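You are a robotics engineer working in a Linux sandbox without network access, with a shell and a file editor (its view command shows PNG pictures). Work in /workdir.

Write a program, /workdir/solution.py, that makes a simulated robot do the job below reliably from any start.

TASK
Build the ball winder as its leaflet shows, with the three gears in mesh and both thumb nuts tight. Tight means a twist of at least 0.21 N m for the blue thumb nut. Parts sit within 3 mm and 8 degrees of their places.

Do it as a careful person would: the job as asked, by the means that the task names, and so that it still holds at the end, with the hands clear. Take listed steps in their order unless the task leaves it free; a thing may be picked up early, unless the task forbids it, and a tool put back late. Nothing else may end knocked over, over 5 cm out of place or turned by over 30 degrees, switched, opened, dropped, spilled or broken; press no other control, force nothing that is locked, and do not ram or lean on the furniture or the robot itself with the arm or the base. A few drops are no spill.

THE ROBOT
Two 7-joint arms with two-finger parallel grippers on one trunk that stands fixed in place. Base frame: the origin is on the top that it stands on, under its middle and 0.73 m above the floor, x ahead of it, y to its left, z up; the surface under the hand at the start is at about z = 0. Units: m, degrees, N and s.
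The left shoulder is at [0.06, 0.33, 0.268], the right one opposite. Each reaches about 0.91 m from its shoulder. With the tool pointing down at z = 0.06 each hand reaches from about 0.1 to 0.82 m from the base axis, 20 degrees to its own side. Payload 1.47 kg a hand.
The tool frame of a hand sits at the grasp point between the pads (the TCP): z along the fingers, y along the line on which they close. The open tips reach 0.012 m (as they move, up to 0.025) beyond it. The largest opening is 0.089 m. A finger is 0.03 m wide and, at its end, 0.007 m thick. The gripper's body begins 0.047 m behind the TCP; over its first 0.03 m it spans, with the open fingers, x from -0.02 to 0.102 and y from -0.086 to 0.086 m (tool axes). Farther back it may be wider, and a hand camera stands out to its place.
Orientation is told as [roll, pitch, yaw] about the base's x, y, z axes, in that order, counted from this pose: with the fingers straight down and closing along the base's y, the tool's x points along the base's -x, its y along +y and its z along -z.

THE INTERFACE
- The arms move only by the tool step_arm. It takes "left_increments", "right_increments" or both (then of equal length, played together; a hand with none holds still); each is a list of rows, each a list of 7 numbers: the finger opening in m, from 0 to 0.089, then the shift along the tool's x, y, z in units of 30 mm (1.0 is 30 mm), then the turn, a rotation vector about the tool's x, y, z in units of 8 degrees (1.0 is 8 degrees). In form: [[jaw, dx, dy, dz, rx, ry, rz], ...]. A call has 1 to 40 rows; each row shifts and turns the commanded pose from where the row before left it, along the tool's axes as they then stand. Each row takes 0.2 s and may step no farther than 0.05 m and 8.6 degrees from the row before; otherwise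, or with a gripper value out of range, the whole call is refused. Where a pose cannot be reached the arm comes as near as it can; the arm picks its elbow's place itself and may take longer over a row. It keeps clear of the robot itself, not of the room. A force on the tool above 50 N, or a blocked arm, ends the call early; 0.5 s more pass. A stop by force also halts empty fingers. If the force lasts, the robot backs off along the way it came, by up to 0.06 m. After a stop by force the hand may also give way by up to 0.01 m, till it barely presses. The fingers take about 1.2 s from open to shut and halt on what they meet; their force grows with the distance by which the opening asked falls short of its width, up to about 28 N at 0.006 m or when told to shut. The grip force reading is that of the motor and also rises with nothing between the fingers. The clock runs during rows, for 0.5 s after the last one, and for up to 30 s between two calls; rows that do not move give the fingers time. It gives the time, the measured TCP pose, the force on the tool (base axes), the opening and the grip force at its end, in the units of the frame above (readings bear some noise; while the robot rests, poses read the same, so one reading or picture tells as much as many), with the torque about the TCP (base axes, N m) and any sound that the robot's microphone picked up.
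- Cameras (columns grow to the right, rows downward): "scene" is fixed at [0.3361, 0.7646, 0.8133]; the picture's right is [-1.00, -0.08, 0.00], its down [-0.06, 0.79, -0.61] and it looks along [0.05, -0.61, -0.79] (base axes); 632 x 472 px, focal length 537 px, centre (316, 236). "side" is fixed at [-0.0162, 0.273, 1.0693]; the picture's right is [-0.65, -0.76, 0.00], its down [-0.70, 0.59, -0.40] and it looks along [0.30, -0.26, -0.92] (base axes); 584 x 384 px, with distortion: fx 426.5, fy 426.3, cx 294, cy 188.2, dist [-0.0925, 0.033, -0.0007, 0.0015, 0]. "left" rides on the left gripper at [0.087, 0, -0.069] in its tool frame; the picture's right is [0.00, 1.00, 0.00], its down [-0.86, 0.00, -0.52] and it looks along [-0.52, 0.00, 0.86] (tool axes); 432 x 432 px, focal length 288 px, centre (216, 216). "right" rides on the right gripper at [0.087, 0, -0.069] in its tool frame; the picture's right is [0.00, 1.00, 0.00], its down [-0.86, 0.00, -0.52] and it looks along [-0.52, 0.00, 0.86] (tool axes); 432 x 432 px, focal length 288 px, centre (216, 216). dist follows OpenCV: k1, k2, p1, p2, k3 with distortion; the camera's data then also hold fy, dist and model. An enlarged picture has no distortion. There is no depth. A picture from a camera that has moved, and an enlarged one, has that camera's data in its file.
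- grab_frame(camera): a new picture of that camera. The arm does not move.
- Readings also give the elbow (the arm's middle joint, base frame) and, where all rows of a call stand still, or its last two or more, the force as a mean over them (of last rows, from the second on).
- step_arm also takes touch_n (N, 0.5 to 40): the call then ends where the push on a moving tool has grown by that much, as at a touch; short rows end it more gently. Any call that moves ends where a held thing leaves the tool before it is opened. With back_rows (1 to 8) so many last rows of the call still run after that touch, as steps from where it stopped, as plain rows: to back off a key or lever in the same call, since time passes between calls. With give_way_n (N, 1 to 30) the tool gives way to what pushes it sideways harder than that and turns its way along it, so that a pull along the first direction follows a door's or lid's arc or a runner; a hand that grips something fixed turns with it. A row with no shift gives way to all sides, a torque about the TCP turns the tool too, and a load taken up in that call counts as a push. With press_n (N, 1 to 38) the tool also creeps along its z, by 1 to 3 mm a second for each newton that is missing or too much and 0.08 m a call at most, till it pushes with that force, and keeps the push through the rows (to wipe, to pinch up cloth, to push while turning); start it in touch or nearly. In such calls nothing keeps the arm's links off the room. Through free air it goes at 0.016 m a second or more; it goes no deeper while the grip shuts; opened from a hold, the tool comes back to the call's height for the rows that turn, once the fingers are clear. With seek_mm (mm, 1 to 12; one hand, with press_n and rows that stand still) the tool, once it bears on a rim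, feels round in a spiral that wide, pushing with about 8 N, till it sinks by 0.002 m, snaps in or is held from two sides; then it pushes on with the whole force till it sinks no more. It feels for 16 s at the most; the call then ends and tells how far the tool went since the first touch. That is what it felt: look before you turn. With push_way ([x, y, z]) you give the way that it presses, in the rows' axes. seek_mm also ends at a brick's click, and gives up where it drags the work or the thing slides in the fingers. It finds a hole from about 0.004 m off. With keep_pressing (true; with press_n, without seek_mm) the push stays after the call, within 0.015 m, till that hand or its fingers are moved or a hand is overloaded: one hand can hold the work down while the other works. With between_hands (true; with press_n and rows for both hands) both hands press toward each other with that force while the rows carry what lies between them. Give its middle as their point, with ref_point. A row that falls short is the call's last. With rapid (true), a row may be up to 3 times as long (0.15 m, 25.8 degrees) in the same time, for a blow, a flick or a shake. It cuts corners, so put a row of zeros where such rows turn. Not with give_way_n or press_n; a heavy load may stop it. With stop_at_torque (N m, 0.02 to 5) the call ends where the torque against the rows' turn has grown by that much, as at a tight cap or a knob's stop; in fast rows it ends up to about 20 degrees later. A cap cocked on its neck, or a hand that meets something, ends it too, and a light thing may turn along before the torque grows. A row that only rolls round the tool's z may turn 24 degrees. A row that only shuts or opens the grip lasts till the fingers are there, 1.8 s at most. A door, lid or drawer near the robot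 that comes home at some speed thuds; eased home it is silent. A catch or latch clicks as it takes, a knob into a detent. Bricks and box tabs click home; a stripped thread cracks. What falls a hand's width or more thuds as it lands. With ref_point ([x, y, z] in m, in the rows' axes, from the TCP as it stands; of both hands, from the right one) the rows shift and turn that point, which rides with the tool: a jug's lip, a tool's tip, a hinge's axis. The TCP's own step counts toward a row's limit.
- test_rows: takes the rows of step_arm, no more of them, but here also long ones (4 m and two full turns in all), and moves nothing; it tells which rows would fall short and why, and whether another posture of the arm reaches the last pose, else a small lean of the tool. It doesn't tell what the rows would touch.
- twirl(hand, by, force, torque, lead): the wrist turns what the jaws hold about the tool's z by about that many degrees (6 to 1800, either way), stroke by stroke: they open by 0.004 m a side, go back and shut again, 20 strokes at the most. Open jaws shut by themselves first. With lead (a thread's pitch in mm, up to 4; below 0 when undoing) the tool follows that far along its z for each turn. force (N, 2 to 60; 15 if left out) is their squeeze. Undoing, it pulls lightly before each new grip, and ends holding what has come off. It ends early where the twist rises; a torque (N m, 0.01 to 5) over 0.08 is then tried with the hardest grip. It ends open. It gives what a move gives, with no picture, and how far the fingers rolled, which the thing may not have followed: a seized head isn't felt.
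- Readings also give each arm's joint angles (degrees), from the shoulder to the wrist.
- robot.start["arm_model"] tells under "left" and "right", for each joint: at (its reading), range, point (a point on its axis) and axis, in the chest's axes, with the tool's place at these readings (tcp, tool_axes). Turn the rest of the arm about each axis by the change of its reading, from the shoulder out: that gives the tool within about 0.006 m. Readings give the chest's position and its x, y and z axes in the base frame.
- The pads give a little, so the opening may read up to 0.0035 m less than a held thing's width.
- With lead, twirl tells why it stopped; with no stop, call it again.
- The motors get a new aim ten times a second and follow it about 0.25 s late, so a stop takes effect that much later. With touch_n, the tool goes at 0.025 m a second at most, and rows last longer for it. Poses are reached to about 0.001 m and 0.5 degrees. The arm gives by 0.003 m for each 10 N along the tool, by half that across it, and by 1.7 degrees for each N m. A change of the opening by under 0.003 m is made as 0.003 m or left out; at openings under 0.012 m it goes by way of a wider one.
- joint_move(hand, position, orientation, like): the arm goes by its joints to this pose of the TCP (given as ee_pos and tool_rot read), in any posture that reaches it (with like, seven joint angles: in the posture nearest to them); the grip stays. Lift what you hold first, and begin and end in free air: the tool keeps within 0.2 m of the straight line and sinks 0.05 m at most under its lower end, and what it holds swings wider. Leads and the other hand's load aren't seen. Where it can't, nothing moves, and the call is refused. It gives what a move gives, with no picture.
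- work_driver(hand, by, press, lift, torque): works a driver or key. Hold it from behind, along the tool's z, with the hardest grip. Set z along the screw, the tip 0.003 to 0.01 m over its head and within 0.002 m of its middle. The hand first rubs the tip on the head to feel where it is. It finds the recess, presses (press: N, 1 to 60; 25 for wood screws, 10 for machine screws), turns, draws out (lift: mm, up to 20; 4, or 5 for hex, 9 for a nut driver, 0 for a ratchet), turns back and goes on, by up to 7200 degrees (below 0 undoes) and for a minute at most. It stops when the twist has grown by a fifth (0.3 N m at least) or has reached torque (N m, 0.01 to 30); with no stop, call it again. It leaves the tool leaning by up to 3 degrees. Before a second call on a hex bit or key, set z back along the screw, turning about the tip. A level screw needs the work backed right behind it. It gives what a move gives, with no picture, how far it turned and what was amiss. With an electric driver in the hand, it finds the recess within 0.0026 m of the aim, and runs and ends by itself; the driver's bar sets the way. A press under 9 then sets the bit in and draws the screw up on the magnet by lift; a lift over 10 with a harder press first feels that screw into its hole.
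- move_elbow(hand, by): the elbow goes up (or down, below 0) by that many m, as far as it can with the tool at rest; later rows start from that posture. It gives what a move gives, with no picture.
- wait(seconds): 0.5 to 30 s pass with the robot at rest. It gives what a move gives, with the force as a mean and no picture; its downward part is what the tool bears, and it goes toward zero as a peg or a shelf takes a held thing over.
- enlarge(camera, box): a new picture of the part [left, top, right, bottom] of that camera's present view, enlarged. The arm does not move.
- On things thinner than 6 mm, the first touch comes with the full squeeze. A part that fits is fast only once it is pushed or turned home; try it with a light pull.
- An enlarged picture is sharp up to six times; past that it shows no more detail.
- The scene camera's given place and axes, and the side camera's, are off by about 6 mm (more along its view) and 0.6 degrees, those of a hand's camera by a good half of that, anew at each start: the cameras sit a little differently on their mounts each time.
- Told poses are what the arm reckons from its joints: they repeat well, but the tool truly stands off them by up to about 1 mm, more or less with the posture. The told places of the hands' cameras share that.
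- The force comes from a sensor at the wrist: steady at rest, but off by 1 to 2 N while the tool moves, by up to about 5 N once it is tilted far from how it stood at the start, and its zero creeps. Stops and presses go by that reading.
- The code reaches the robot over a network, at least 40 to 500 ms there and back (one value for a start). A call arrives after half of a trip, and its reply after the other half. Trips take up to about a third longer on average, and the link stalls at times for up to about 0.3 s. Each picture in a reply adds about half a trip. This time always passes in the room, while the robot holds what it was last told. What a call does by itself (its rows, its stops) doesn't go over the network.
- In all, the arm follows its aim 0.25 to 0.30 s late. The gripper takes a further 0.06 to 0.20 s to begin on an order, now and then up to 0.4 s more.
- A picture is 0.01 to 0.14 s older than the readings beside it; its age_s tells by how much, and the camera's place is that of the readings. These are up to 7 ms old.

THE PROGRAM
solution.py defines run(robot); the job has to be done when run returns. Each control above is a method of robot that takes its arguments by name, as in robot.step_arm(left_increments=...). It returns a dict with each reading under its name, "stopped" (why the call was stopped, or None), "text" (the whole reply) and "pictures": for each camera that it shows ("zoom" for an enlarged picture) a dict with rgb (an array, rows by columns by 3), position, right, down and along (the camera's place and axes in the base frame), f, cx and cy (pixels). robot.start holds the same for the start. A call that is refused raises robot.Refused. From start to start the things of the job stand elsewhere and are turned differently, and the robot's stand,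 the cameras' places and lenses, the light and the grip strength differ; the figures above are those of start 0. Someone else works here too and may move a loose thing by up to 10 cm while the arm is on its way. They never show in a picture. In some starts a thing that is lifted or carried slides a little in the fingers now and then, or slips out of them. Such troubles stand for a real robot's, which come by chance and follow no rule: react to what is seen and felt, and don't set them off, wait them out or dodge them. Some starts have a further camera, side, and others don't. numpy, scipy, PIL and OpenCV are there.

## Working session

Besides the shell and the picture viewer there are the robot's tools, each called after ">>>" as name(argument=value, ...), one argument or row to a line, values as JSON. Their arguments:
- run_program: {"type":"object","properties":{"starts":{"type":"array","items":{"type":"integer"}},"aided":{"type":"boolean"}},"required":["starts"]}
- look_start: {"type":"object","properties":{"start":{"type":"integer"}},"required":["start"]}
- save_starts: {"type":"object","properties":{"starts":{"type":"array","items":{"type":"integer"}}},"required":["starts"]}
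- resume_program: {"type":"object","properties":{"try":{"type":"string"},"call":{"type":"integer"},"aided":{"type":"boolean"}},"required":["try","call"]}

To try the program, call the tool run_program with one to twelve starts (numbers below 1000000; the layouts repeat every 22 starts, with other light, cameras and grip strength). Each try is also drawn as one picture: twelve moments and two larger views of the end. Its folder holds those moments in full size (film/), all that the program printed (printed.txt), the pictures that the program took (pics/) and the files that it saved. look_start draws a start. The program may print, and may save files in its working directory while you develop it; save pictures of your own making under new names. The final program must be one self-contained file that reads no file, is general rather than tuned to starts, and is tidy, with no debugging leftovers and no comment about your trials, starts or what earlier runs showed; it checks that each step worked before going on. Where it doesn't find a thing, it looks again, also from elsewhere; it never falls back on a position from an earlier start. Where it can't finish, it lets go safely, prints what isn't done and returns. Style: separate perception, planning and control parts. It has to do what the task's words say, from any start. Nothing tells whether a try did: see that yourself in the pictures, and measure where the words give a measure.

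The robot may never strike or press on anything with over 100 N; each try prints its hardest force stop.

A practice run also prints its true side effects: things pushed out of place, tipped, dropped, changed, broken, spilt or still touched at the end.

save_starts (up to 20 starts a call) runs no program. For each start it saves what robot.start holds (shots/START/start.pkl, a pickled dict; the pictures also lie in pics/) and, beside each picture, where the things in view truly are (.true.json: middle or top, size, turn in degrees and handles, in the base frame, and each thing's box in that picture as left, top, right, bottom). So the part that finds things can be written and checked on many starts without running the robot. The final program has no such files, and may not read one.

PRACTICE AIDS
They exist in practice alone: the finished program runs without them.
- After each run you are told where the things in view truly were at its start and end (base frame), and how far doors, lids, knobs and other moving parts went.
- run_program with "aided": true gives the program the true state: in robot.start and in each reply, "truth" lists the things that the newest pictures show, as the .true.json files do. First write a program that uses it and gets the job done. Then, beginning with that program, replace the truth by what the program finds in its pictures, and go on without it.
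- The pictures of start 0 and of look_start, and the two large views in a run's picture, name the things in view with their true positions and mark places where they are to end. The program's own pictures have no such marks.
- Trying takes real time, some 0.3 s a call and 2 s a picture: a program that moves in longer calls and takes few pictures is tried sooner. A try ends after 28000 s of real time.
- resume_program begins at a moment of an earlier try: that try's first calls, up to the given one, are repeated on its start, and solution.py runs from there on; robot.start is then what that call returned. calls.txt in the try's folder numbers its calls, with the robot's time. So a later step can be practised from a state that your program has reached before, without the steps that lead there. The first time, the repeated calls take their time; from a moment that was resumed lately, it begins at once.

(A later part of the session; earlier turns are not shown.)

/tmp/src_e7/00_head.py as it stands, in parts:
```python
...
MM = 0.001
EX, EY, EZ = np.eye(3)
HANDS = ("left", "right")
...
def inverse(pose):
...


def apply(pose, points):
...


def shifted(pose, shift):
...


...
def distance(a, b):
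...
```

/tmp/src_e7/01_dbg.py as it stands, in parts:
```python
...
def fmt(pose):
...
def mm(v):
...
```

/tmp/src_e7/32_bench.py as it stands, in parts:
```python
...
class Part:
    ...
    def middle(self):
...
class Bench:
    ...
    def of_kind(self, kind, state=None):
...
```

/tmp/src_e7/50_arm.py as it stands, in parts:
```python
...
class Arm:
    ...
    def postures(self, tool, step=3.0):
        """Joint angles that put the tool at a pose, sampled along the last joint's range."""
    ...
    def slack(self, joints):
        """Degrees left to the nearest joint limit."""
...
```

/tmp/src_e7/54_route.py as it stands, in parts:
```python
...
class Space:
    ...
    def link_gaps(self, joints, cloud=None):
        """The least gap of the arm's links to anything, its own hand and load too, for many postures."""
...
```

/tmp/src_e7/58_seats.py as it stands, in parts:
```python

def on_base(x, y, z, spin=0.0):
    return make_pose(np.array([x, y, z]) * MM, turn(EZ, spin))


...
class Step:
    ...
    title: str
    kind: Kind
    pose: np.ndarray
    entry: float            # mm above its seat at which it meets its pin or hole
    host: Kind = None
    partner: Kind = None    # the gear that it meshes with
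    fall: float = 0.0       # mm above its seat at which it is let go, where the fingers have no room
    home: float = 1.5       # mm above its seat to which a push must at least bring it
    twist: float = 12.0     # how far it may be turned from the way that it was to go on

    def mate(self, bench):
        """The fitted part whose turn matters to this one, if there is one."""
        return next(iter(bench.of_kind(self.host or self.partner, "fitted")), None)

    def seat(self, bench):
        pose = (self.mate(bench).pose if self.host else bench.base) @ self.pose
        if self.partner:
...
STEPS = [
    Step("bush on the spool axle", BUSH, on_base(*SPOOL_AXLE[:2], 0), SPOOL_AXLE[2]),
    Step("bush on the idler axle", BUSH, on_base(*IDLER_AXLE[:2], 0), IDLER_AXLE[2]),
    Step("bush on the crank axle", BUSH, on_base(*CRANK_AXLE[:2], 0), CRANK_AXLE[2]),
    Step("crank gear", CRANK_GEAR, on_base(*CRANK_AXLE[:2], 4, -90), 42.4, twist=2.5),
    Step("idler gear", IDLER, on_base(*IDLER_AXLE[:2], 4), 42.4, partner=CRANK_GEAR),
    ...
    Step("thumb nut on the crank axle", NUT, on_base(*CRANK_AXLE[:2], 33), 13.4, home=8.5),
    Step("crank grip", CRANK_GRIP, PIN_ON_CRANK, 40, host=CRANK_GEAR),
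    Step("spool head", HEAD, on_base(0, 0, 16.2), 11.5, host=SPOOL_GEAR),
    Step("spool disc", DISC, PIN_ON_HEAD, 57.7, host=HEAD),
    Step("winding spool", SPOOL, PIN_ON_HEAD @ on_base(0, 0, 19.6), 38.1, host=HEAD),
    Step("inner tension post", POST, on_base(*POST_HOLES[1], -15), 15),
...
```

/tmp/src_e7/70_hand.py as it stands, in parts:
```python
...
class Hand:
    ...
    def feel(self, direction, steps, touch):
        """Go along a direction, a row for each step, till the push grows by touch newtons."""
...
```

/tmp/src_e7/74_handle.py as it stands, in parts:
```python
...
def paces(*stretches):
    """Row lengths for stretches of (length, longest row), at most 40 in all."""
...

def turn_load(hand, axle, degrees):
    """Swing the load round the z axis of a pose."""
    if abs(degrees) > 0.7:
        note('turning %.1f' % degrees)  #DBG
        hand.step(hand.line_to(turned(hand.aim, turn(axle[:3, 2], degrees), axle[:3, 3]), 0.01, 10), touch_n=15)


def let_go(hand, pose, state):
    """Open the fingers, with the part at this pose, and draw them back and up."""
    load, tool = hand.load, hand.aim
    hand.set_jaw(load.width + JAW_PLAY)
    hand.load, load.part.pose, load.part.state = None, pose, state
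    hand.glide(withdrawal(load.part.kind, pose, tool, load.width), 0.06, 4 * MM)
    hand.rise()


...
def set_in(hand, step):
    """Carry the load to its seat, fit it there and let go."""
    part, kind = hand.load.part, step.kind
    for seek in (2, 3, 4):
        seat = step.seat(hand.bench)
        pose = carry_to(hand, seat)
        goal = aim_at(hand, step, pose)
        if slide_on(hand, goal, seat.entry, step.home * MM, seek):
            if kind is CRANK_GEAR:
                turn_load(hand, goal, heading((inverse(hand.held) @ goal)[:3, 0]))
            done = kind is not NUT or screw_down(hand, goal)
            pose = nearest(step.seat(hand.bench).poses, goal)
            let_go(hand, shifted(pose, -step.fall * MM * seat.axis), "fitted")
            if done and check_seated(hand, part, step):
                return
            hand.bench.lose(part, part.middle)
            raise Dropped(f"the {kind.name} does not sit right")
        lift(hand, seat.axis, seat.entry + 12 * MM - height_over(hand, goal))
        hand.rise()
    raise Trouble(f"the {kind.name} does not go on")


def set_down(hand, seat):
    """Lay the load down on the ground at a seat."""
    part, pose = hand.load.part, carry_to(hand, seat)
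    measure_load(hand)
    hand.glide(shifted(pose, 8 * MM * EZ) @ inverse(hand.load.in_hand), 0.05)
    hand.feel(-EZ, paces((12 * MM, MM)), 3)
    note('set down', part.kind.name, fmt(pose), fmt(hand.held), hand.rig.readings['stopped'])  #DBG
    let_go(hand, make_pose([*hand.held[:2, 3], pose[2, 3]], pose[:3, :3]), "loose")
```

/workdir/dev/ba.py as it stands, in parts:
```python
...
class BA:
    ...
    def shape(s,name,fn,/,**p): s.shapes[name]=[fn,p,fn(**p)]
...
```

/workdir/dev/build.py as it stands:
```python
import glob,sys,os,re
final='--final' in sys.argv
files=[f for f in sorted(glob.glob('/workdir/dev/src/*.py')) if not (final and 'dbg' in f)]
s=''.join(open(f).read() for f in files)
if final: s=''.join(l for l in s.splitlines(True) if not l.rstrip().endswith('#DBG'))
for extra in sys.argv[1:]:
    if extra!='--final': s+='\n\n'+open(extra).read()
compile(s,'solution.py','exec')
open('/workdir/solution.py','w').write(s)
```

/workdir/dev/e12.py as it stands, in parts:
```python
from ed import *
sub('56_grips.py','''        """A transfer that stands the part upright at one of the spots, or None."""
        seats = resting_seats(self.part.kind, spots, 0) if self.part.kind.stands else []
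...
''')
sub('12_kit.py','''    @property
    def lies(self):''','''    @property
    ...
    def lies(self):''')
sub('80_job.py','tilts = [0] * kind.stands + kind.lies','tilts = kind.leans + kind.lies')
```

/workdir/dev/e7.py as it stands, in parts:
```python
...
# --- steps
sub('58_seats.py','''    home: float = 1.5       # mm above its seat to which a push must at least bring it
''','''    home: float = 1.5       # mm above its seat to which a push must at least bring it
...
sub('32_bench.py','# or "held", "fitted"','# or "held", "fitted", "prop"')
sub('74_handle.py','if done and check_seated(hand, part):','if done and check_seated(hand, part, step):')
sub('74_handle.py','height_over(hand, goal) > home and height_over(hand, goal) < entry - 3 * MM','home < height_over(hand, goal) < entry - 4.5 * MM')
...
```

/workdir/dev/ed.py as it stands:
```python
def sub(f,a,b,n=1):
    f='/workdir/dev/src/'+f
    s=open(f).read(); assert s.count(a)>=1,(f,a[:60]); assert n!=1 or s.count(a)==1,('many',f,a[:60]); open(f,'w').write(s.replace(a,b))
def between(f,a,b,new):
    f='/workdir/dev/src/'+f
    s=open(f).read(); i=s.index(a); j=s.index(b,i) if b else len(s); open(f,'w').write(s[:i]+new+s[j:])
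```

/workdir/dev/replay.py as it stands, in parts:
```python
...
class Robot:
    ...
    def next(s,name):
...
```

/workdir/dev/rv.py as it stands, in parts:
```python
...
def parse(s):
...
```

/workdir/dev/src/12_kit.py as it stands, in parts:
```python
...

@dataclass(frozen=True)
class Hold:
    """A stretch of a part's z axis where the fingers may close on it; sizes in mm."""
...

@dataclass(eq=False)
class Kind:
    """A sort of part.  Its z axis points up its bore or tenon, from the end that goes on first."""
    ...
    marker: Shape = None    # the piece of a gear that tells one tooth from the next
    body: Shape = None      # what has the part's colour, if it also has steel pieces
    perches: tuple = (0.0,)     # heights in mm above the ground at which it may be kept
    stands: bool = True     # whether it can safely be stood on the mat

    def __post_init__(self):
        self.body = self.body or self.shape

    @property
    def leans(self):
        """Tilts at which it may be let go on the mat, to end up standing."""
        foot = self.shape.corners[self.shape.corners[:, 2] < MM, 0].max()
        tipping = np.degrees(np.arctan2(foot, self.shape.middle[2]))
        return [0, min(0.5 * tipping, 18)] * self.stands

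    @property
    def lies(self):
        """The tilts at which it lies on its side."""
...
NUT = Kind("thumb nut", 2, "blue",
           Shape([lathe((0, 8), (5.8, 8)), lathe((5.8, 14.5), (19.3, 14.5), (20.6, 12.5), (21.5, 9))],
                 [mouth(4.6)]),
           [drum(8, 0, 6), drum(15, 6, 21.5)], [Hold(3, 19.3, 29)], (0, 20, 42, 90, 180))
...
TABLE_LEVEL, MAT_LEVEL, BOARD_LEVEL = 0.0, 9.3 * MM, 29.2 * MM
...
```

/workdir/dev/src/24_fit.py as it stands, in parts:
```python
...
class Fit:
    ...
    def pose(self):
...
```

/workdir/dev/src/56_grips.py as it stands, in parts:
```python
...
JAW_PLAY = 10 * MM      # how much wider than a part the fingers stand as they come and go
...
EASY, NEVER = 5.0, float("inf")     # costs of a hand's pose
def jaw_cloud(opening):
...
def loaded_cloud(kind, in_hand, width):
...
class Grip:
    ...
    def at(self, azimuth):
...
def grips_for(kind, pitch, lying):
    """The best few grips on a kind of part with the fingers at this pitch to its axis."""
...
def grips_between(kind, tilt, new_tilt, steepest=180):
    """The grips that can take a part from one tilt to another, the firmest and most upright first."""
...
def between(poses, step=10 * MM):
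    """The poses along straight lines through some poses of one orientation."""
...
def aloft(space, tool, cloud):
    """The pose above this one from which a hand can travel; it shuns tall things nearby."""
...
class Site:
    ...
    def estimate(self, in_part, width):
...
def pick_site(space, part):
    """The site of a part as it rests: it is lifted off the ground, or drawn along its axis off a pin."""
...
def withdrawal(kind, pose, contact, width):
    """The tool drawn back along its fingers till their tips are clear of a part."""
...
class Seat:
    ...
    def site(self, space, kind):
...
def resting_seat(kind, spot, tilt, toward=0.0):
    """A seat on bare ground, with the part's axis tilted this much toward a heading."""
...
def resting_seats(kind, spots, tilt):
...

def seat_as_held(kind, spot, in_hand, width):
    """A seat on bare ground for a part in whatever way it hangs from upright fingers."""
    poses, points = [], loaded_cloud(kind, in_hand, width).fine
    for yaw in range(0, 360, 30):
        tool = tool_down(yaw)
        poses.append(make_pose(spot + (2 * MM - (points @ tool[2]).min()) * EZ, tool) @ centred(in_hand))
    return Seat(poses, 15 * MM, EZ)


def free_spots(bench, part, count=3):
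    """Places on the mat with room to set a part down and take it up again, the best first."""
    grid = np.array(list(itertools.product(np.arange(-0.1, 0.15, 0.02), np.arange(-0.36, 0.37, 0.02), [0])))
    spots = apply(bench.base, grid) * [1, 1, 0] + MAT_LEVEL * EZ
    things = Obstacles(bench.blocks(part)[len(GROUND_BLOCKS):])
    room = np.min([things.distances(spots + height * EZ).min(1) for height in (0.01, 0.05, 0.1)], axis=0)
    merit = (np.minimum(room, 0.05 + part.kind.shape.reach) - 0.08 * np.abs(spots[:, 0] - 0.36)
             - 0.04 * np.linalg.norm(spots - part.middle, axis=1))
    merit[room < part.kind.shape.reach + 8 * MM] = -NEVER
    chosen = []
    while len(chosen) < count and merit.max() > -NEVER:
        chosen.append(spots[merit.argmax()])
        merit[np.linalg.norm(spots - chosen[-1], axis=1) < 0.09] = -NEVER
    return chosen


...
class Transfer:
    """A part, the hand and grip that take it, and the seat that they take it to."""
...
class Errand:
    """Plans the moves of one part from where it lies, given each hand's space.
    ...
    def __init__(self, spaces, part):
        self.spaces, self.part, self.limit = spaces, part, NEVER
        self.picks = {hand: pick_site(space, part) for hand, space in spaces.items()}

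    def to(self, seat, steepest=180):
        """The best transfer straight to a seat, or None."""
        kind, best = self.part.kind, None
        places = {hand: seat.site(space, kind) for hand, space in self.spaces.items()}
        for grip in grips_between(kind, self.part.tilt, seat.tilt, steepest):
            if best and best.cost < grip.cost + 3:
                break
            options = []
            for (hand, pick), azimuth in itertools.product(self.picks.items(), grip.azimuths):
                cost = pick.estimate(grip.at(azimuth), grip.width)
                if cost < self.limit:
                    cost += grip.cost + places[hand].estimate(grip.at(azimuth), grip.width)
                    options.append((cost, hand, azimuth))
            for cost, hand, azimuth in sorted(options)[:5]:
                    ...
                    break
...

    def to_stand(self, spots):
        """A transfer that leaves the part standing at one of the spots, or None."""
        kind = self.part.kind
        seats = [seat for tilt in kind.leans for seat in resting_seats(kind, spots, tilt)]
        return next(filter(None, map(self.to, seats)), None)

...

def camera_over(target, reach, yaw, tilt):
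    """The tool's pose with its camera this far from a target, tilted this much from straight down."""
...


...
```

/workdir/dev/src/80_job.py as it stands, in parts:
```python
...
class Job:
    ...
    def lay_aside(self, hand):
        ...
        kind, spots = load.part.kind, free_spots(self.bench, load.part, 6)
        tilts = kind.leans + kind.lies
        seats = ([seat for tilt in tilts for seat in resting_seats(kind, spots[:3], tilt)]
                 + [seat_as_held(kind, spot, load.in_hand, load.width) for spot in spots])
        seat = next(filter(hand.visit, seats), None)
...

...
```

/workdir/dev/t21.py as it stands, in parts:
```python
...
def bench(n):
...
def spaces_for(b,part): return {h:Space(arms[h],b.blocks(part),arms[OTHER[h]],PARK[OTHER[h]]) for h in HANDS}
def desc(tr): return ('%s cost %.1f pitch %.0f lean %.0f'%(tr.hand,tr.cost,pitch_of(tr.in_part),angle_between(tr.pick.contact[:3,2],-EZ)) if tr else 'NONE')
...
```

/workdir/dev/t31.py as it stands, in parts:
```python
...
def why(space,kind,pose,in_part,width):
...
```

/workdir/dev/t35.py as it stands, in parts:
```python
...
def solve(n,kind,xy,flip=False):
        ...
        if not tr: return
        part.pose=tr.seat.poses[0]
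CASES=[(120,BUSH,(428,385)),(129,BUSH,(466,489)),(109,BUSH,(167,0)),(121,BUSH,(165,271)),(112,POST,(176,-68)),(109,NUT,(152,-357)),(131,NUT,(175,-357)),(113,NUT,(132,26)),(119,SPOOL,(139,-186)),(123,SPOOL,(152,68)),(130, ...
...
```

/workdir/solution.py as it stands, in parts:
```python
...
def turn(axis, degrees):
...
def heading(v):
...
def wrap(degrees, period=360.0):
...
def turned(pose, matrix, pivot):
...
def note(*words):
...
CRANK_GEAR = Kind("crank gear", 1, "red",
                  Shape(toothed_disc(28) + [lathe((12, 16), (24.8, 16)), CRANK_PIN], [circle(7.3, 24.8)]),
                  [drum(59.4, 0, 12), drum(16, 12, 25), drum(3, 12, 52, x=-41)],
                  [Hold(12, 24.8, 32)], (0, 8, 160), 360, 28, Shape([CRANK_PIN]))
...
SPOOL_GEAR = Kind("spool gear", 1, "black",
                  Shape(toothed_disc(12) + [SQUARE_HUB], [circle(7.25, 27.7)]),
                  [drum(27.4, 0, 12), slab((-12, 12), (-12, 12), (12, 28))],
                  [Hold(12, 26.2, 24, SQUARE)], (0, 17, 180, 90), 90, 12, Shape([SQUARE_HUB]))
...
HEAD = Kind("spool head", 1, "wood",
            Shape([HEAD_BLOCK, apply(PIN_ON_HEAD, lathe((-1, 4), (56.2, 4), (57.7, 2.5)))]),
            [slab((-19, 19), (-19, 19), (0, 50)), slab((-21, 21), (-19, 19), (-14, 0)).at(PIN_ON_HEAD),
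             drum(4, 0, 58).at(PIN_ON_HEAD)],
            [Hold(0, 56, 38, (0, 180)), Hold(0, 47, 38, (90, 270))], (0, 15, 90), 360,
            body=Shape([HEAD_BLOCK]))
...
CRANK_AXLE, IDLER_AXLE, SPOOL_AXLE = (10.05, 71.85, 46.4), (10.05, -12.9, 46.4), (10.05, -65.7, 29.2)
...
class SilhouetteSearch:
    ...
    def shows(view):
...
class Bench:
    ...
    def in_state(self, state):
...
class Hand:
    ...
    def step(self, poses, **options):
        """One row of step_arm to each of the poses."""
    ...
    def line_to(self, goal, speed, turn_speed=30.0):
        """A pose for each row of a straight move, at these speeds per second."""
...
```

```bash
cd /workdir/dev; cat > e13.py <<'EOF'
from ed import *
sub('56_grips.py','''@dataclass
class Grip:''','''@dataclass(eq=False)
class Grip:''')
sub('56_grips.py','''        self.picks = {hand: pick_site(space, part) for hand, space in spaces.items()}

''','''        self.picks = {hand: pick_site(space, part) for hand, space in spaces.items()}
        self._takes = {}

    def takes(self, grip):
        """The hands and azimuths with which a grip may take the part up."""
        ways = self._takes.get(grip, itertools.product(self.picks, grip.azimuths))
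        self._takes[grip] = [(hand, azimuth) for hand, azimuth in ways
                             if self.picks[hand].estimate(grip.at(azimuth), grip.width) < NEVER]
        return self._takes[grip]

''')
sub('56_grips.py','''            for (hand, pick), azimuth in itertools.product(self.picks.items(), grip.azimuths):
                cost = pick.estimate(grip.at(azimuth), grip.width)
''','''            for hand, azimuth in self.takes(grip):
                cost = self.picks[hand].estimate(grip.at(azimuth), grip.width)
''')
between('56_grips.py','''        kind = self.part.kind
        seats = [seat for tilt in kind.leans''','''def camera_over''','''        return next(filter(None, map(self.to, standing_seats(self.part.kind, spots))), None)

    def by_way_of(self, spots, seat, steepest):
        """The first transfer of a way to a seat that leads over one of the spots, or None."""
        kind = self.part.kind
        if transfer := self.to_stand(spots):
            return transfer
        for tilt in sorted(kind.lies, key=lambda tilt: abs(tilt - self.part.tilt)):
            for transfer in itertools.islice(filter(None, map(self.to, resting_seats(kind, spots, tilt))), 8):
                onward = Errand(self.spaces, Part(kind, transfer.seat.poses[0]))
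                if onward.to(seat, steepest) or onward.to_stand(spots[:1]):
                    return transfer
        return None


''')
sub('56_grips.py','''def seat_as_held(''','''def standing_seats(kind, spots):
    """Seats from which a part ends up standing: upright, leaning, or leaning just clear of the mat."""
    foot = kind.shape.corners[kind.shape.corners[:, 2] < MM, 0].max()
    lean = min(np.degrees(np.arctan2(foot, kind.shape.middle[2])) / 2, 18)
    return [seat for tilt, fall in ((0, 0), (lean, 0), (lean, 12 * MM)) if kind.stands
            for seat in resting_seats(kind, [spot + fall * EZ for spot in spots], tilt)]


def seat_as_held(''')
between('12_kit.py','''    @property
    def leans''','''    @property
    def lies''','')
sub('80_job.py','''        tilts = kind.leans + kind.lies
        seats = ([seat for tilt in tilts for seat in resting_seats(kind, spots[:3], tilt)]
''','''        seats = (standing_seats(kind, spots[:3])
                 + [seat for tilt in kind.lies for seat in resting_seats(kind, spots[:3], tilt)]
''')
sub('74_handle.py','''    hand.feel(-EZ, paces((12 * MM, MM)), 3)
''','''    fall = apply(pose, part.kind.shape.corners)[:, 2].min() - MAT_LEVEL
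    hand.feel(-EZ, paces((fall + 12 * MM, MM)), 3)
''')
sub('74_handle.py','pose[2, 3]], pose[:3, :3]), "loose")','pose[2, 3] - fall], pose[:3, :3]), "loose")')
EOF
python3 e13.py; sed -i 's/        part.pose=tr.seat.poses\[0\]/        part.pose=tr.seat.poses[0] if tr.seat.tilt>30 else resting_seat(kind,np.append(tr.seat.poses[0][:2,3],MAT_LEVEL),0).poses[0]/' t35.py; (timeout 400 python3 -u t35.py 6 4 7 > o1.txt 2>&1 &); timeout 400 python3 -u t35.py 5 8 9 10; sleep 5; cat o1.txt
```

```text
== 109 thumb nut (152.24 -356.91 13.72) tilt 88.20@3 yaw 1.27
    inf (164.18 -362.22 35.96) tilt 160.20@135 yaw 6.47 [  78.   36. -127.  152. -157.  -74.  104.]
   staged right cost 15.7 pitch 75 lean 20 (341.11 -290.24 23.77) tilt 18.00@0 yaw 0.00 10s
    5.0 (341.11 -285.88 41.94) tilt 165.00@-90 yaw 90.00 [ 59.  32.   6.  85.   5.  50. 151.]
   staged left cost 1.4 pitch 15 lean 15 (344.43 -290.24 9.30) tilt 0.00@0 yaw 0.00 11s
    5.0 (344.43 -285.88 41.94) tilt 165.00@-90 yaw 90.00 [ 58.  32.   7.  85.   4.  50. 151.]
   staged left cost 1.4 pitch 15 lean 15 (344.43 -290.24 9.30) tilt 0.00@0 yaw 0.00 13s
    5.0 (344.43 -285.88 41.94) tilt 165.00@-90 yaw 90.00 [ 58.  32.   7.  85.   4.  50. 151.]
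   staged left cost 1.4 pitch 15 lean 15 (344.43 -290.24 9.30) tilt 0.00@0 yaw 0.00 12s
== 119 winding spool (139.78 -186.54 26.49) tilt 91.88@-177 yaw 1.33
   direct left cost 6.5 pitch 90 lean 15 5.0 19s
== 123 winding spool (152.77 68.49 14.82) tilt 89.12@176 yaw 178.15
   direct right cost 5.0 pitch 90 lean 1 5.0 4s
== 130 winding spool (413.81 -363.36 13.91) tilt 87.05@-94 yaw -92.22
   direct right cost 4.2 pitch 75 lean 12 5.0 3s
== 131 thumb nut (175.64 -356.22 13.54) tilt 86.25@177 yaw 169.38
    5.0 (167.27 -362.00 37.00) tilt 143.14@154 yaw -174.11 [  52.   60. -104.  144. -152.  -91.  -87.]
   staged right cost 18.9 pitch 120 lean 37 (333.69 -289.65 23.80) tilt 90.00@0 yaw 0.00 26s
    5.0 (348.08 -289.65 40.07) tilt 165.00@-180 yaw -0.00 [ 113.   45. -117.  139.   35.   85.  -27.]
   staged right cost 6.4 pitch 75 lean 15 (341.12 -289.65 23.77) tilt 18.00@0 yaw 0.00 34s
    5.0 (341.12 -285.29 41.94) tilt 165.00@-90 yaw 90.00 [ 59.  32.   6.  85.   4.  50. 151.]
   staged left cost 1.4 pitch 15 lean 15 (344.44 -289.65 9.30) tilt 0.00@0 yaw 0.00 14s
```

```bash
cd /workdir/dev; cat > e14.py <<'EOF'
from ed import *
sub('56_grips.py','''        kind = self.part.kind
        if transfer := self.to_stand(spots):
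            return transfer
''','''        def leads_on(pose):
            return Errand(self.spaces, Part(kind, pose)).to(seat, steepest)

        kind = self.part.kind
        footings = [spot for spot in spots if kind.stands and leads_on(resting_seat(kind, spot, 0).poses[0])]
        if transfer := self.to_stand(footings):
            return transfer
''')
sub('56_grips.py','''                onward = Errand(self.spaces, Part(kind, transfer.seat.poses[0]))
                if onward.to(seat, steepest) or onward.to_stand(spots[:1]):
''','''                pose = transfer.seat.poses[0]
                if leads_on(pose) or Errand(self.spaces, Part(kind, pose)).to_stand(footings[:1]):
''')
sub('56_grips.py','''    merit = (np.minimum(room, 0.05 + part.kind.shape.reach) - 0.08 * np.abs(spots[:, 0] - 0.36)
             - 0.04 * np.linalg.norm(spots - part.middle, axis=1))''','''    merit = (np.minimum(room, 0.06 + part.kind.shape.reach) - 0.08 * np.abs(spots[:, 0] - 0.36)
             - 0.015 * np.linalg.norm(spots - part.middle, axis=1))''')
EOF
python3 e14.py; (timeout 400 python3 -u t35.py 6 4 7 2 > o1.txt 2>&1 &); timeout 400 python3 -u t35.py 5 3 ; sleep 45; cat o1.txt
```

```text
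== 109 thumb nut (152.24 -356.91 13.72) tilt 88.20@3 yaw 1.27
    inf (164.18 -362.22 35.96) tilt 160.20@135 yaw 6.47 [  78.   36. -127.  152. -157.  -74.  104.]
   staged right cost 16.2 pitch 75 lean 20 (341.17 -250.24 23.77) tilt 18.00@0 yaw 0.00 23s
    5.0 (341.17 -245.88 41.94) tilt 165.00@-90 yaw 90.00 [ 57.  25.   6.  96.   6.  46. 148.]
   staged left cost 1.3 pitch 15 lean 15 (344.49 -250.24 9.30) tilt 0.00@0 yaw 0.00 20s
   direct left cost 0.5 pitch 0 lean 0 5.0 2s
== 121 brass bush (164.84 271.74 12.06) tilt 100.79@167 yaw -18.28
    5.0 (146.45 276.30 31.62) tilt 145.78@169 yaw -13.59 [57. 37. 14. 78. 27. 75. 72.]
   staged right cost 9.8 pitch 135 lean 34 (364.71 -214.16 22.72) tilt 102.00@90 yaw -90.00 17s
   direct right cost 7.4 pitch 45 lean 57 5.0 4s
== 131 thumb nut (175.64 -356.22 13.54) tilt 86.25@177 yaw 169.38
    5.0 (167.27 -362.00 37.00) tilt 143.14@154 yaw -174.11 [  52.   60. -104.  144. -152.  -91.  -87.]
   staged right cost 15.6 pitch 120 lean 37 (333.72 -249.65 23.80) tilt 90.00@0 yaw 0.00 34s
    5.0 (352.11 -249.65 40.07) tilt 165.00@-180 yaw -0.00 [56. 50.  5. 50.  9. 88. 58.]
   staged left cost 5.2 pitch 75 lean 15 (341.15 -249.65 23.77) tilt 18.00@0 yaw 0.00 32s
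   direct left cost 0.5 pitch 0 lean 0 5.0 2s
== 112 tension post (176.60 -68.24 9.27) tilt 90.96@177 yaw -1.50
    5.0 (138.86 -66.26 26.59) tilt 179.04@-2 yaw -3.00 [-28.  28. 112. 133. -30.  62.  99.]
   staged left cost 4.6 pitch 90 lean 1 (339.43 -200.65 17.30) tilt 90.00@0 yaw 0.00 3s
   direct right cost 4.2 pitch 45 lean 45 5.0 1s
== 113 thumb nut (131.92 26.51 7.38) tilt 43.21@179 yaw -179.99
    5.0 (121.13 30.49 39.44) tilt 159.40@-140 yaw 7.45 [ 19.  -3.  53. 125.  13.  75.  57.]
   staged right cost 6.1 pitch 60 lean 21 (351.41 229.34 11.77) tilt 18.00@0 yaw 0.00 5s
   direct right cost 0.2 pitch 0 lean 0 5.0 1s
== 109 brass bush (167.43 -0.24 12.24) tilt 100.53@178 yaw 0.12
    5.0 (143.96 0.36 29.83) tilt 175.52@174 yaw -1.68 [-32.  55. 117. 142. -45.  75. 114.]
   staged right cost 5.7 pitch 105 lean 4 (329.82 -250.24 22.72) tilt 102.00@0 yaw 180.00 5s
   direct right cost 7.5 pitch 60 lean 42 5.0 1s
```

```bash
cd /workdir/dev; cat > t46.py <<'EOF'
from t31 import *
b=bench(109);kind=NUT;part=min(b.of_kind(kind),key=lambda p:distance(p.pose[:2,3]*1000,(152,-357)))
steps=[st for st in STEPS if st.kind is kind]
for st in STEPS:
    if st is steps[-1]: break
    p=[q for q in b.of_kind(st.kind,'loose') if q is not part][0];p.pose=st.seat(b).poses[0];p.state='fitted'
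print([ (p.kind.name,np.round(p.pose[:3,3]*1000)) for p in b.parts if distance(p.middle,(.34,-.25,0))<0.15])
for x in (335,341.17,344.49,350):
  for y in (-250.24,-290):
    part.pose=resting_seat(kind,np.array([x*MM,y*MM,MAT_LEVEL]),0).poses[0]
    sp=spaces_for(b,part);e=Errand(sp,part)
    print(fmt(part.pose),desc(e.to(st.seat(b),0)),[(len(e.takes(g)),fmt(g.tool)) for g in grips_between(kind,part.tilt,0,0)])
    print('    ',dict(Counter(w for h in HANDS for g in grips_for(kind,0,False) for a in g.azimuths for w in [why(sp[h],kind,part.pose,g.at(a),g.width)] if w)))
print([(i,fmt(k.pose),k.half) for i,k in enumerate(sp['left'].obstacles.blocks) if distance(k.pose[:3,3],(.34,-.27,.05))<.1])
EOF
timeout 400 python3 -u t46.py | cut -c1-1200
```

```text
[('spool head', array([ 428., -333.,    9.])), ('wooden stand', array([ 244., -320.,    9.])), ('wooden stand', array([ 244., -250.,    9.]))]
(335.00 -250.24 9.30) tilt 0.00@0 yaw 0.00 left cost 0.5 pitch 0 lean 0 [(48, '(0.00 0.00 29.34) tilt 180.00@0 yaw 180.00'), (48, '(0.00 0.00 33.34) tilt 180.00@0 yaw 180.00'), (48, '(0.00 0.00 37.34) tilt 180.00@0 yaw 180.00')]
     {'OK': 84, 'follow': 60}
(335.00 -290.00 9.30) tilt 0.00@0 yaw 0.00 NONE [(41, '(0.00 0.00 29.34) tilt 180.00@0 yaw 180.00'), (41, '(0.00 0.00 33.34) tilt 180.00@0 yaw 180.00'), (41, '(0.00 0.00 37.34) tilt 180.00@0 yaw 180.00')]
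     {'follow': 69, 'hit46': 2, 'hit47': 4, 'OK': 69}
(341.17 -250.24 9.30) tilt 0.00@0 yaw 0.00 NONE [(43, '(0.00 0.00 29.34) tilt 180.00@0 yaw 180.00'), (43, '(0.00 0.00 33.34) tilt 180.00@0 yaw 180.00'), (43, '(0.00 0.00 37.34) tilt 180.00@0 yaw 180.00')]
     {'follow': 72, 'OK': 72}
(341.17 -290.00 9.30) tilt 0.00@0 yaw 0.00 NONE [(39, '(0.00 0.00 29.34) tilt 180.00@0 yaw 180.00'), (39, '(0.00 0.00 33.34) tilt 180.00@0 yaw 180.00'), (39, '(0.00 0.00 37.34) tilt 180.00@0 yaw 180.00')]
     {'follow': 66, 'hit47': 10, 'hit46': 2, 'OK': 66}
(344.49 -250.24 9.30) tilt 0.00@0 yaw 0.00 left cost 0.5 pitch 0 lean 0 [(48, '(0.00 0.00 29.34) tilt 180.00@0 yaw 180.00'), (48, '(0.00 0.00 33.34) tilt 180.00@0 yaw 180.00'), (48, '(0.00 0.00 37.34) tilt 180.00@0 yaw 180.00')]
     {'OK': 144}
(344.49 -290.00 9.30) tilt 0.00@0 yaw 0.00 NONE [(39, '(0.00 0.00 29.34) tilt 180.00@0 yaw 180.00'), (39, '(0.00 0.00 33.34) tilt 180.00@0 yaw 180.00'), (39, '(0.00 0.00 37.34) tilt 180.00@0 yaw 180.00')]
     {'follow': 66, 'hit47': 12, 'OK': 66}
(350.00 -250.24 9.30) tilt 0.00@0 yaw 0.00 left cost 0.5 pitch 0 lean 0 [(48, '(0.00 0.00 29.34) tilt 180.00@0 yaw 180.00'), (48, '(0.00 0.00 33.34) tilt 180.00@0 yaw 180.00'), (48, '(0.00 0.00 37.34) tilt 180.00@0 yaw 180.00')]
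     {'OK': 144}
(350.00 -290.00 9.30) tilt 0.00@0 yaw 0.00 NONE [(37, '(0.00 0.00 29.34) tilt 180.00@0 yaw 180.00'), (39, '(0.00 0.00 33.34) tilt 180.00@0 yaw 180.00'), (39, '(0.00 0.00 37.34) tilt 180.00@0 yaw 180.00')]
     {'follow': 65, 'hit46': 8, 'hit34': 2, 'hit47': 4, 'OK': 65}
[]
```

```bash
cd /workdir/dev; cat >> t46.py <<'EOF'
print('-----')
part.pose=resting_seat(kind,np.array([341.17*MM,-250.24*MM,MAT_LEVEL]),0).poses[0];sp=spaces_for(b,part);pose=part.pose
g=grips_for(kind,0,False)[0]
for h in HANDS:
  space=sp[h]
  for a in (0,90):
    w=why(space,kind,pose,g.at(a),g.width)
    in_part=g.at(a);width=g.width;contact=pose@in_part
    empty,loaded=jaw_cloud(width+JAW_PLAY),loaded_cloud(kind,inverse(in_part),width)
    withdrawn,lifted=withdrawal(kind,pose,contact,width),shifted(contact,30*MM*EZ)
    ew=[contact,withdrawn,aloft(space,withdrawn,empty)];lw=[contact,lifted,aloft(space,lifted,loaded)]
    print(h,a,w,fmt(contact),'cost %.1f'%g.cost,mm(ew[2][:3,3]),mm(lw[2][:3,3]))
    J,C=space.postures(contact);print('   ',len(J))
    for joints,c in list(zip(J,C))[:40:12]:
        out=[]
        for way in (ew,lw):
            path=[joints]
            for t in between(way,40*MM)[1:]:
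                o=space.arm.postures(t,1.0)
                if not len(o): out.append('none');break
                ch=np.linalg.norm(o-path[-1],axis=1);path.append(o[ch.argmin()])
            path=np.array(path);out.append((np.round(space.link_gaps(path,loaded)*1000),int(space.arm.slack(path).min()),int(np.linalg.norm(np.diff(path,axis=0),axis=1).max())))
        print('     ',np.round(joints),'%.1f'%c,out)
EOF
sed -i 's/^for x in (335,341.17,344.49,350):/for x in ():/' t46.py; timeout 400 python3 -u t46.py | cut -c1-250
```

```text
[('spool head', array([ 428., -333.,    9.])), ('wooden stand', array([ 244., -320.,    9.])), ('wooden stand', array([ 244., -250.,    9.]))]Traceback (most recent call last):
  File "/workdir/dev/t46.py", line 14, in <module>
    print([(i,fmt(k.pose),k.half) for i,k in enumerate(sp['left'].obstacles.blocks) if distance(k.pose[:3,3],(.34,-.27,.05))<.1])
                                                       ^^
NameError: name 'sp' is not defined. Did you mean: 'np'?
```

```bash
cd /workdir/dev; sed -i '/^print(\[(i,fmt(k.pose)/d' t46.py; timeout 400 python3 -u t46.py | cut -c1-250
```

```text
[('spool head', array([ 428., -333.,    9.])), ('wooden stand', array([ 244., -320.,    9.])), ('wooden stand', array([ 244., -250.,    9.]))]
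-----
left 0 follow (341.17 -250.24 38.64) tilt 180.00@0 yaw 180.00 cost 0.1 [341.17 -250.24 183.96] [341.17 -250.24 189.34]
    46
      [  63.   47.    2.   81.   -2.   53. -115.] 0.1 [(array([47., 33., 21., 19., 12.]), 60, 7), (array([47., 32., 22., 20., 15., 12.]), 60, 5)]
      [ 38.  54.  38.  79. -36.  59. -97.] 0.3 [(array([47., 33., 21., 19., 12.]), 63, 6), (array([47., 32., 22., 20., 15., 12.]), 63, 5)]
      [-147.  -58. -132.   78.  -45.   63.  -93.] 1.1 [(array([47., 33., 21., 19., 12.]), 26, 7), (array([47., 32., 22., 20., 15., 12.]), 27, 5)]
      [-106.  -48.  166.   80.   13.   54. -123.] 2.8 [(array([32., 32., 21., 19., 12.]), 9, 7), (array([32., 32., 22., 20., 15., 12.]), 9, 5)]
left 90 follow (341.17 -250.24 38.64) tilt 180.00@0 yaw -90.00 cost 0.1 [341.17 -250.24 183.96] [341.17 -250.24 189.34]
    46
      [ 63.  47.   2.  81.  -2.  53. -25.] 0.1 [(array([47., 33., 21., 19., 12.]), 71, 7), (array([47., 32., 22., 20., 15., 12.]), 71, 5)]
      [ 38.  54.  38.  79. -36.  59.  -7.] 0.3 [(array([47., 33., 21., 19., 12.]), 63, 6), (array([47., 32., 22., 20., 15., 12.]), 63, 5)]
      [-147.  -58. -132.   78.  -45.   63.   -3.] 1.1 [(array([47., 33., 21., 19., 12.]), 26, 7), (array([47., 32., 22., 20., 15., 12.]), 27, 5)]
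      [-106.  -48.  166.   80.   13.   54.  -33.] 2.8 [(array([32., 32., 21., 19., 12.]), 9, 7), (array([32., 32., 22., 20., 15., 12.]), 9, 5)]
right 0 OK (341.17 -250.24 38.64) tilt 180.00@0 yaw 180.00 cost 0.1 [341.17 -250.24 183.96] [341.17 -250.24 189.34]
    140
      [-50.  65.  88. 144. 104. -69.  91.] 1.8 [(array([42., 41., 41., 44., 49.]), 10, 10), (array([42., 41., 41., 43., 46., 50.]), 9, 8)]
      [-49.  51.  84. 143. 113. -56.  85.] 2.1 [(array([61., 57., 51., 49., 50.]), 18, 11), (array([61., 56., 51., 49., 49., 50.]), 17, 9)]
      [-48.  44.  82. 142. 118. -51.  81.] 2.4 [(array([68., 68., 60., 56., 55.]), 22, 12), (array([68., 66., 62., 57., 56., 55.]), 21, 10)]
      [  77.   37.  -77.  141. -125.  -45.  -43.] 3.0 [(array([77., 78., 70., 61., 58.]), 27, 13), (array([77., 78., 73., 67., 64., 61.]), 26, 11)]
right 90 OK (341.17 -250.24 38.64) tilt 180.00@0 yaw -90.00 cost 0.1 [341.17 -250.24 183.96] [341.17 -250.24 189.34]
    140
      [-50.  65.  88. 144. 104. -69.   1.] 1.8 [(array([42., 41., 41., 44., 49.]), 10, 10), (array([42., 41., 41., 43., 46., 50.]), 9, 8)]
      [-49.  51.  84. 143. 113. -56.  -5.] 2.1 [(array([61., 57., 51., 49., 50.]), 18, 11), (array([61., 56., 51., 49., 49., 50.]), 17, 9)]
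      [-48.  44.  82. 142. 118. -51.  -9.] 2.4 [(array([73., 68., 60., 56., 55.]), 22, 12), (array([73., 66., 62., 57., 56., 55.]), 21, 10)]
      [  77.   37.  -77.  141. -125.  -45. -133.] 3.0 [(array([67., 67., 67., 61., 58.]), 27, 13), (array([67., 67., 67., 67., 64., 61.]), 26, 11)]
```

```bash
cd /workdir/dev; cat > e15.py <<'EOF'
from ed import *
between('56_grips.py','    def takes(self, grip):','    def to_stand(','''    def takes(self, grip, hand):
        """The azimuths at which a hand may take the part up with a grip, and what each costs."""
        costs = {azimuth: self.picks[hand].estimate(grip.at(azimuth), grip.width)
                 for azimuth in self._takes.get((grip, hand), grip.azimuths)}
        self._takes[grip, hand] = {azimuth: cost for azimuth, cost in costs.items() if cost < NEVER}
        return self._takes[grip, hand]

    def to(self, seat, steepest=180):
        """The best transfer straight to a seat, or None."""
        kind, best = self.part.kind, None
        places = {hand: seat.site(space, kind) for hand, space in self.spaces.items()}
        for grip, hand in itertools.product(grips_between(kind, self.part.tilt, seat.tilt, steepest), HANDS):
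            if best and best.cost < grip.cost + 3:
                break
            options = [(cost + grip.cost + places[hand].estimate(grip.at(azimuth), grip.width), azimuth)
                       for azimuth, cost in self.takes(grip, hand).items() if cost < self.limit]
            for cost, azimuth in sorted(options)[:5]:
                if cost >= (best.cost if best else NEVER):
                    break
                visit = self.picks[hand].visit(grip.at(azimuth), grip.width)
                if visit and places[hand].visit(grip.at(azimuth), grip.width):
                    best = Transfer(self.part, hand, grip.at(azimuth), grip.width, visit, seat, cost)
        return best

''')
sub('56_grips.py','''            if best and best.cost < grip.cost + 3:
                break
''','''            if best and best.cost < grip.cost + 3 and hand == HANDS[0]:
                break
''')
EOF
python3 e15.py; (timeout 400 python3 -u t35.py 6 4 7 2 > o1.txt 2>&1 &); timeout 400 python3 -u t35.py 5 3 0; sleep 45; cat o1.txt
```

```text
== 109 thumb nut (152.24 -356.91 13.72) tilt 88.20@3 yaw 1.27
    inf (164.18 -362.22 35.96) tilt 160.20@135 yaw 6.47 [  78.   36. -127.  152. -157.  -74.  104.]
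   staged right cost 16.2 pitch 75 lean 20 (341.17 -250.24 23.77) tilt 18.00@0 yaw 0.00 22s
   direct right cost 2.0 pitch 0 lean 0 5.0 2s
== 121 brass bush (164.84 271.74 12.06) tilt 100.79@167 yaw -18.28
    5.0 (146.45 276.30 31.62) tilt 145.78@169 yaw -13.59 [57. 37. 14. 78. 27. 75. 72.]
   staged right cost 9.8 pitch 135 lean 34 (364.71 -214.16 22.72) tilt 102.00@90 yaw -90.00 19s
   direct right cost 7.4 pitch 45 lean 57 5.0 5s
== 120 brass bush (428.23 385.17 12.71) tilt 99.78@93 yaw -90.33
   direct left cost 5.8 pitch 60 lean 40 5.0 3s
== 131 thumb nut (175.64 -356.22 13.54) tilt 86.25@177 yaw 169.38
    5.0 (167.27 -362.00 37.00) tilt 143.14@154 yaw -174.11 [  52.   60. -104.  144. -152.  -91.  -87.]
   staged right cost 15.6 pitch 120 lean 37 (333.72 -249.65 23.80) tilt 90.00@0 yaw 0.00 29s
    5.0 (352.11 -249.65 40.07) tilt 165.00@-180 yaw -0.00 [56. 50.  5. 50.  9. 88. 58.]
   staged left cost 5.2 pitch 75 lean 15 (341.15 -249.65 23.77) tilt 18.00@0 yaw 0.00 28s
   direct left cost 0.5 pitch 0 lean 0 5.0 1s
== 112 tension post (176.60 -68.24 9.27) tilt 90.96@177 yaw -1.50
    5.0 (138.86 -66.26 26.59) tilt 179.04@-2 yaw -3.00 [-28.  28. 112. 133. -30.  62.  99.]
   staged left cost 4.6 pitch 90 lean 1 (339.43 -200.65 17.30) tilt 90.00@0 yaw 0.00 4s
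   direct right cost 4.2 pitch 45 lean 45 5.0 1s
== 113 thumb nut (131.92 26.51 7.38) tilt 43.21@179 yaw -179.99
    5.0 (121.13 30.49 39.44) tilt 159.40@-140 yaw 7.45 [ 19.  -3.  53. 125.  13.  75.  57.]
   staged right cost 6.1 pitch 60 lean 21 (351.41 229.34 11.77) tilt 18.00@0 yaw 0.00 7s
   direct right cost 0.2 pitch 0 lean 0 5.0 1s
== 109 brass bush (167.43 -0.24 12.24) tilt 100.53@178 yaw 0.12
    5.0 (143.96 0.36 29.83) tilt 175.52@174 yaw -1.68 [-32.  55. 117. 142. -45.  75. 114.]
   staged right cost 5.7 pitch 105 lean 4 (329.82 -250.24 22.72) tilt 102.00@0 yaw 180.00 8s
   direct right cost 7.5 pitch 60 lean 42 5.0 1s
```

```bash
cd /workdir/dev; cat > e16.py <<'EOF'
from ed import *
between('74_handle.py','def turn_load(','def let_go(','''def true_up(hand, step):
    """Swing the load round its axle, with what it sits on, till they face the way that the leaflet shows."""
    bench = hand.bench
    pointer = hand.held if step.kind.period else step.mate(bench).pose
    degrees = wrap(FACING - heading((inverse(bench.base) @ pointer)[:3, 0]))
    note('off by %.1f' % degrees)  #DBG
    if abs(degrees) > 1:
        matrix, pivot = turn(EZ, degrees), apply(bench.base, np.array(step.axle) * MM)
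        hand.step(hand.line_to(turned(hand.aim, matrix, pivot), 0.01, 10), touch_n=15)
        note('   swung', hand.force, hand.rig.readings['stopped'])  #DBG
        for part in bench.in_state("fitted"):
            if distance(part.pose[:2, 3], pivot[:2]) < 45 * MM:
                part.pose = turned(part.pose, matrix, pivot)


''')
sub('74_handle.py','''            if kind is CRANK_GEAR:
                turn_load(hand, goal, heading((inverse(hand.held) @ goal)[:3, 0]))
''','''            if step.axle:
                true_up(hand, step)
''')
sub('58_seats.py','''    twist: float = 12.0 ''','''    axle: tuple = None      # the axle round which it turns, if it must end up FACING the right way
    twist: float = 12.0 ''')
sub('58_seats.py','on_base(*CRANK_AXLE[:2], 4, -90), 42.4, twist=2.5)','on_base(*CRANK_AXLE[:2], 4, FACING), 42.4, axle=CRANK_AXLE, twist=2.5)')
sub('58_seats.py','40, host=CRANK_GEAR)','40, host=CRANK_GEAR, axle=CRANK_AXLE)')
sub('58_seats.py','11.5, host=SPOOL_GEAR)','11.5, host=SPOOL_GEAR, axle=SPOOL_AXLE)')
sub('58_seats.py','57.7, host=HEAD)','57.7, host=HEAD, axle=SPOOL_AXLE)')
sub('58_seats.py','38.1, host=HEAD)','38.1, host=HEAD, axle=SPOOL_AXLE)')
sub('58_seats.py','''def on_base(''','''FACING = -90.0      # the heading, on the base, of the crank gear's and the spool head's x axes


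def on_base(''')
EOF
python3 e16.py; python3 build.py; head -c 200 src/58_seats.py | head -8; python3 -c "import ast;ast.parse(open('/workdir/solution.py').read())"; python3 -m pyflakes /workdir/solution.py 2>/dev/null | head
```

```text
FACING = -90.0      # the heading, on the base, of the crank gear's and the spool head's x axes


def on_base(x, y, z, spin=0.0):
    return make_pose(np.array([x, y, z]) * MM, turn(EZ, spin))
```

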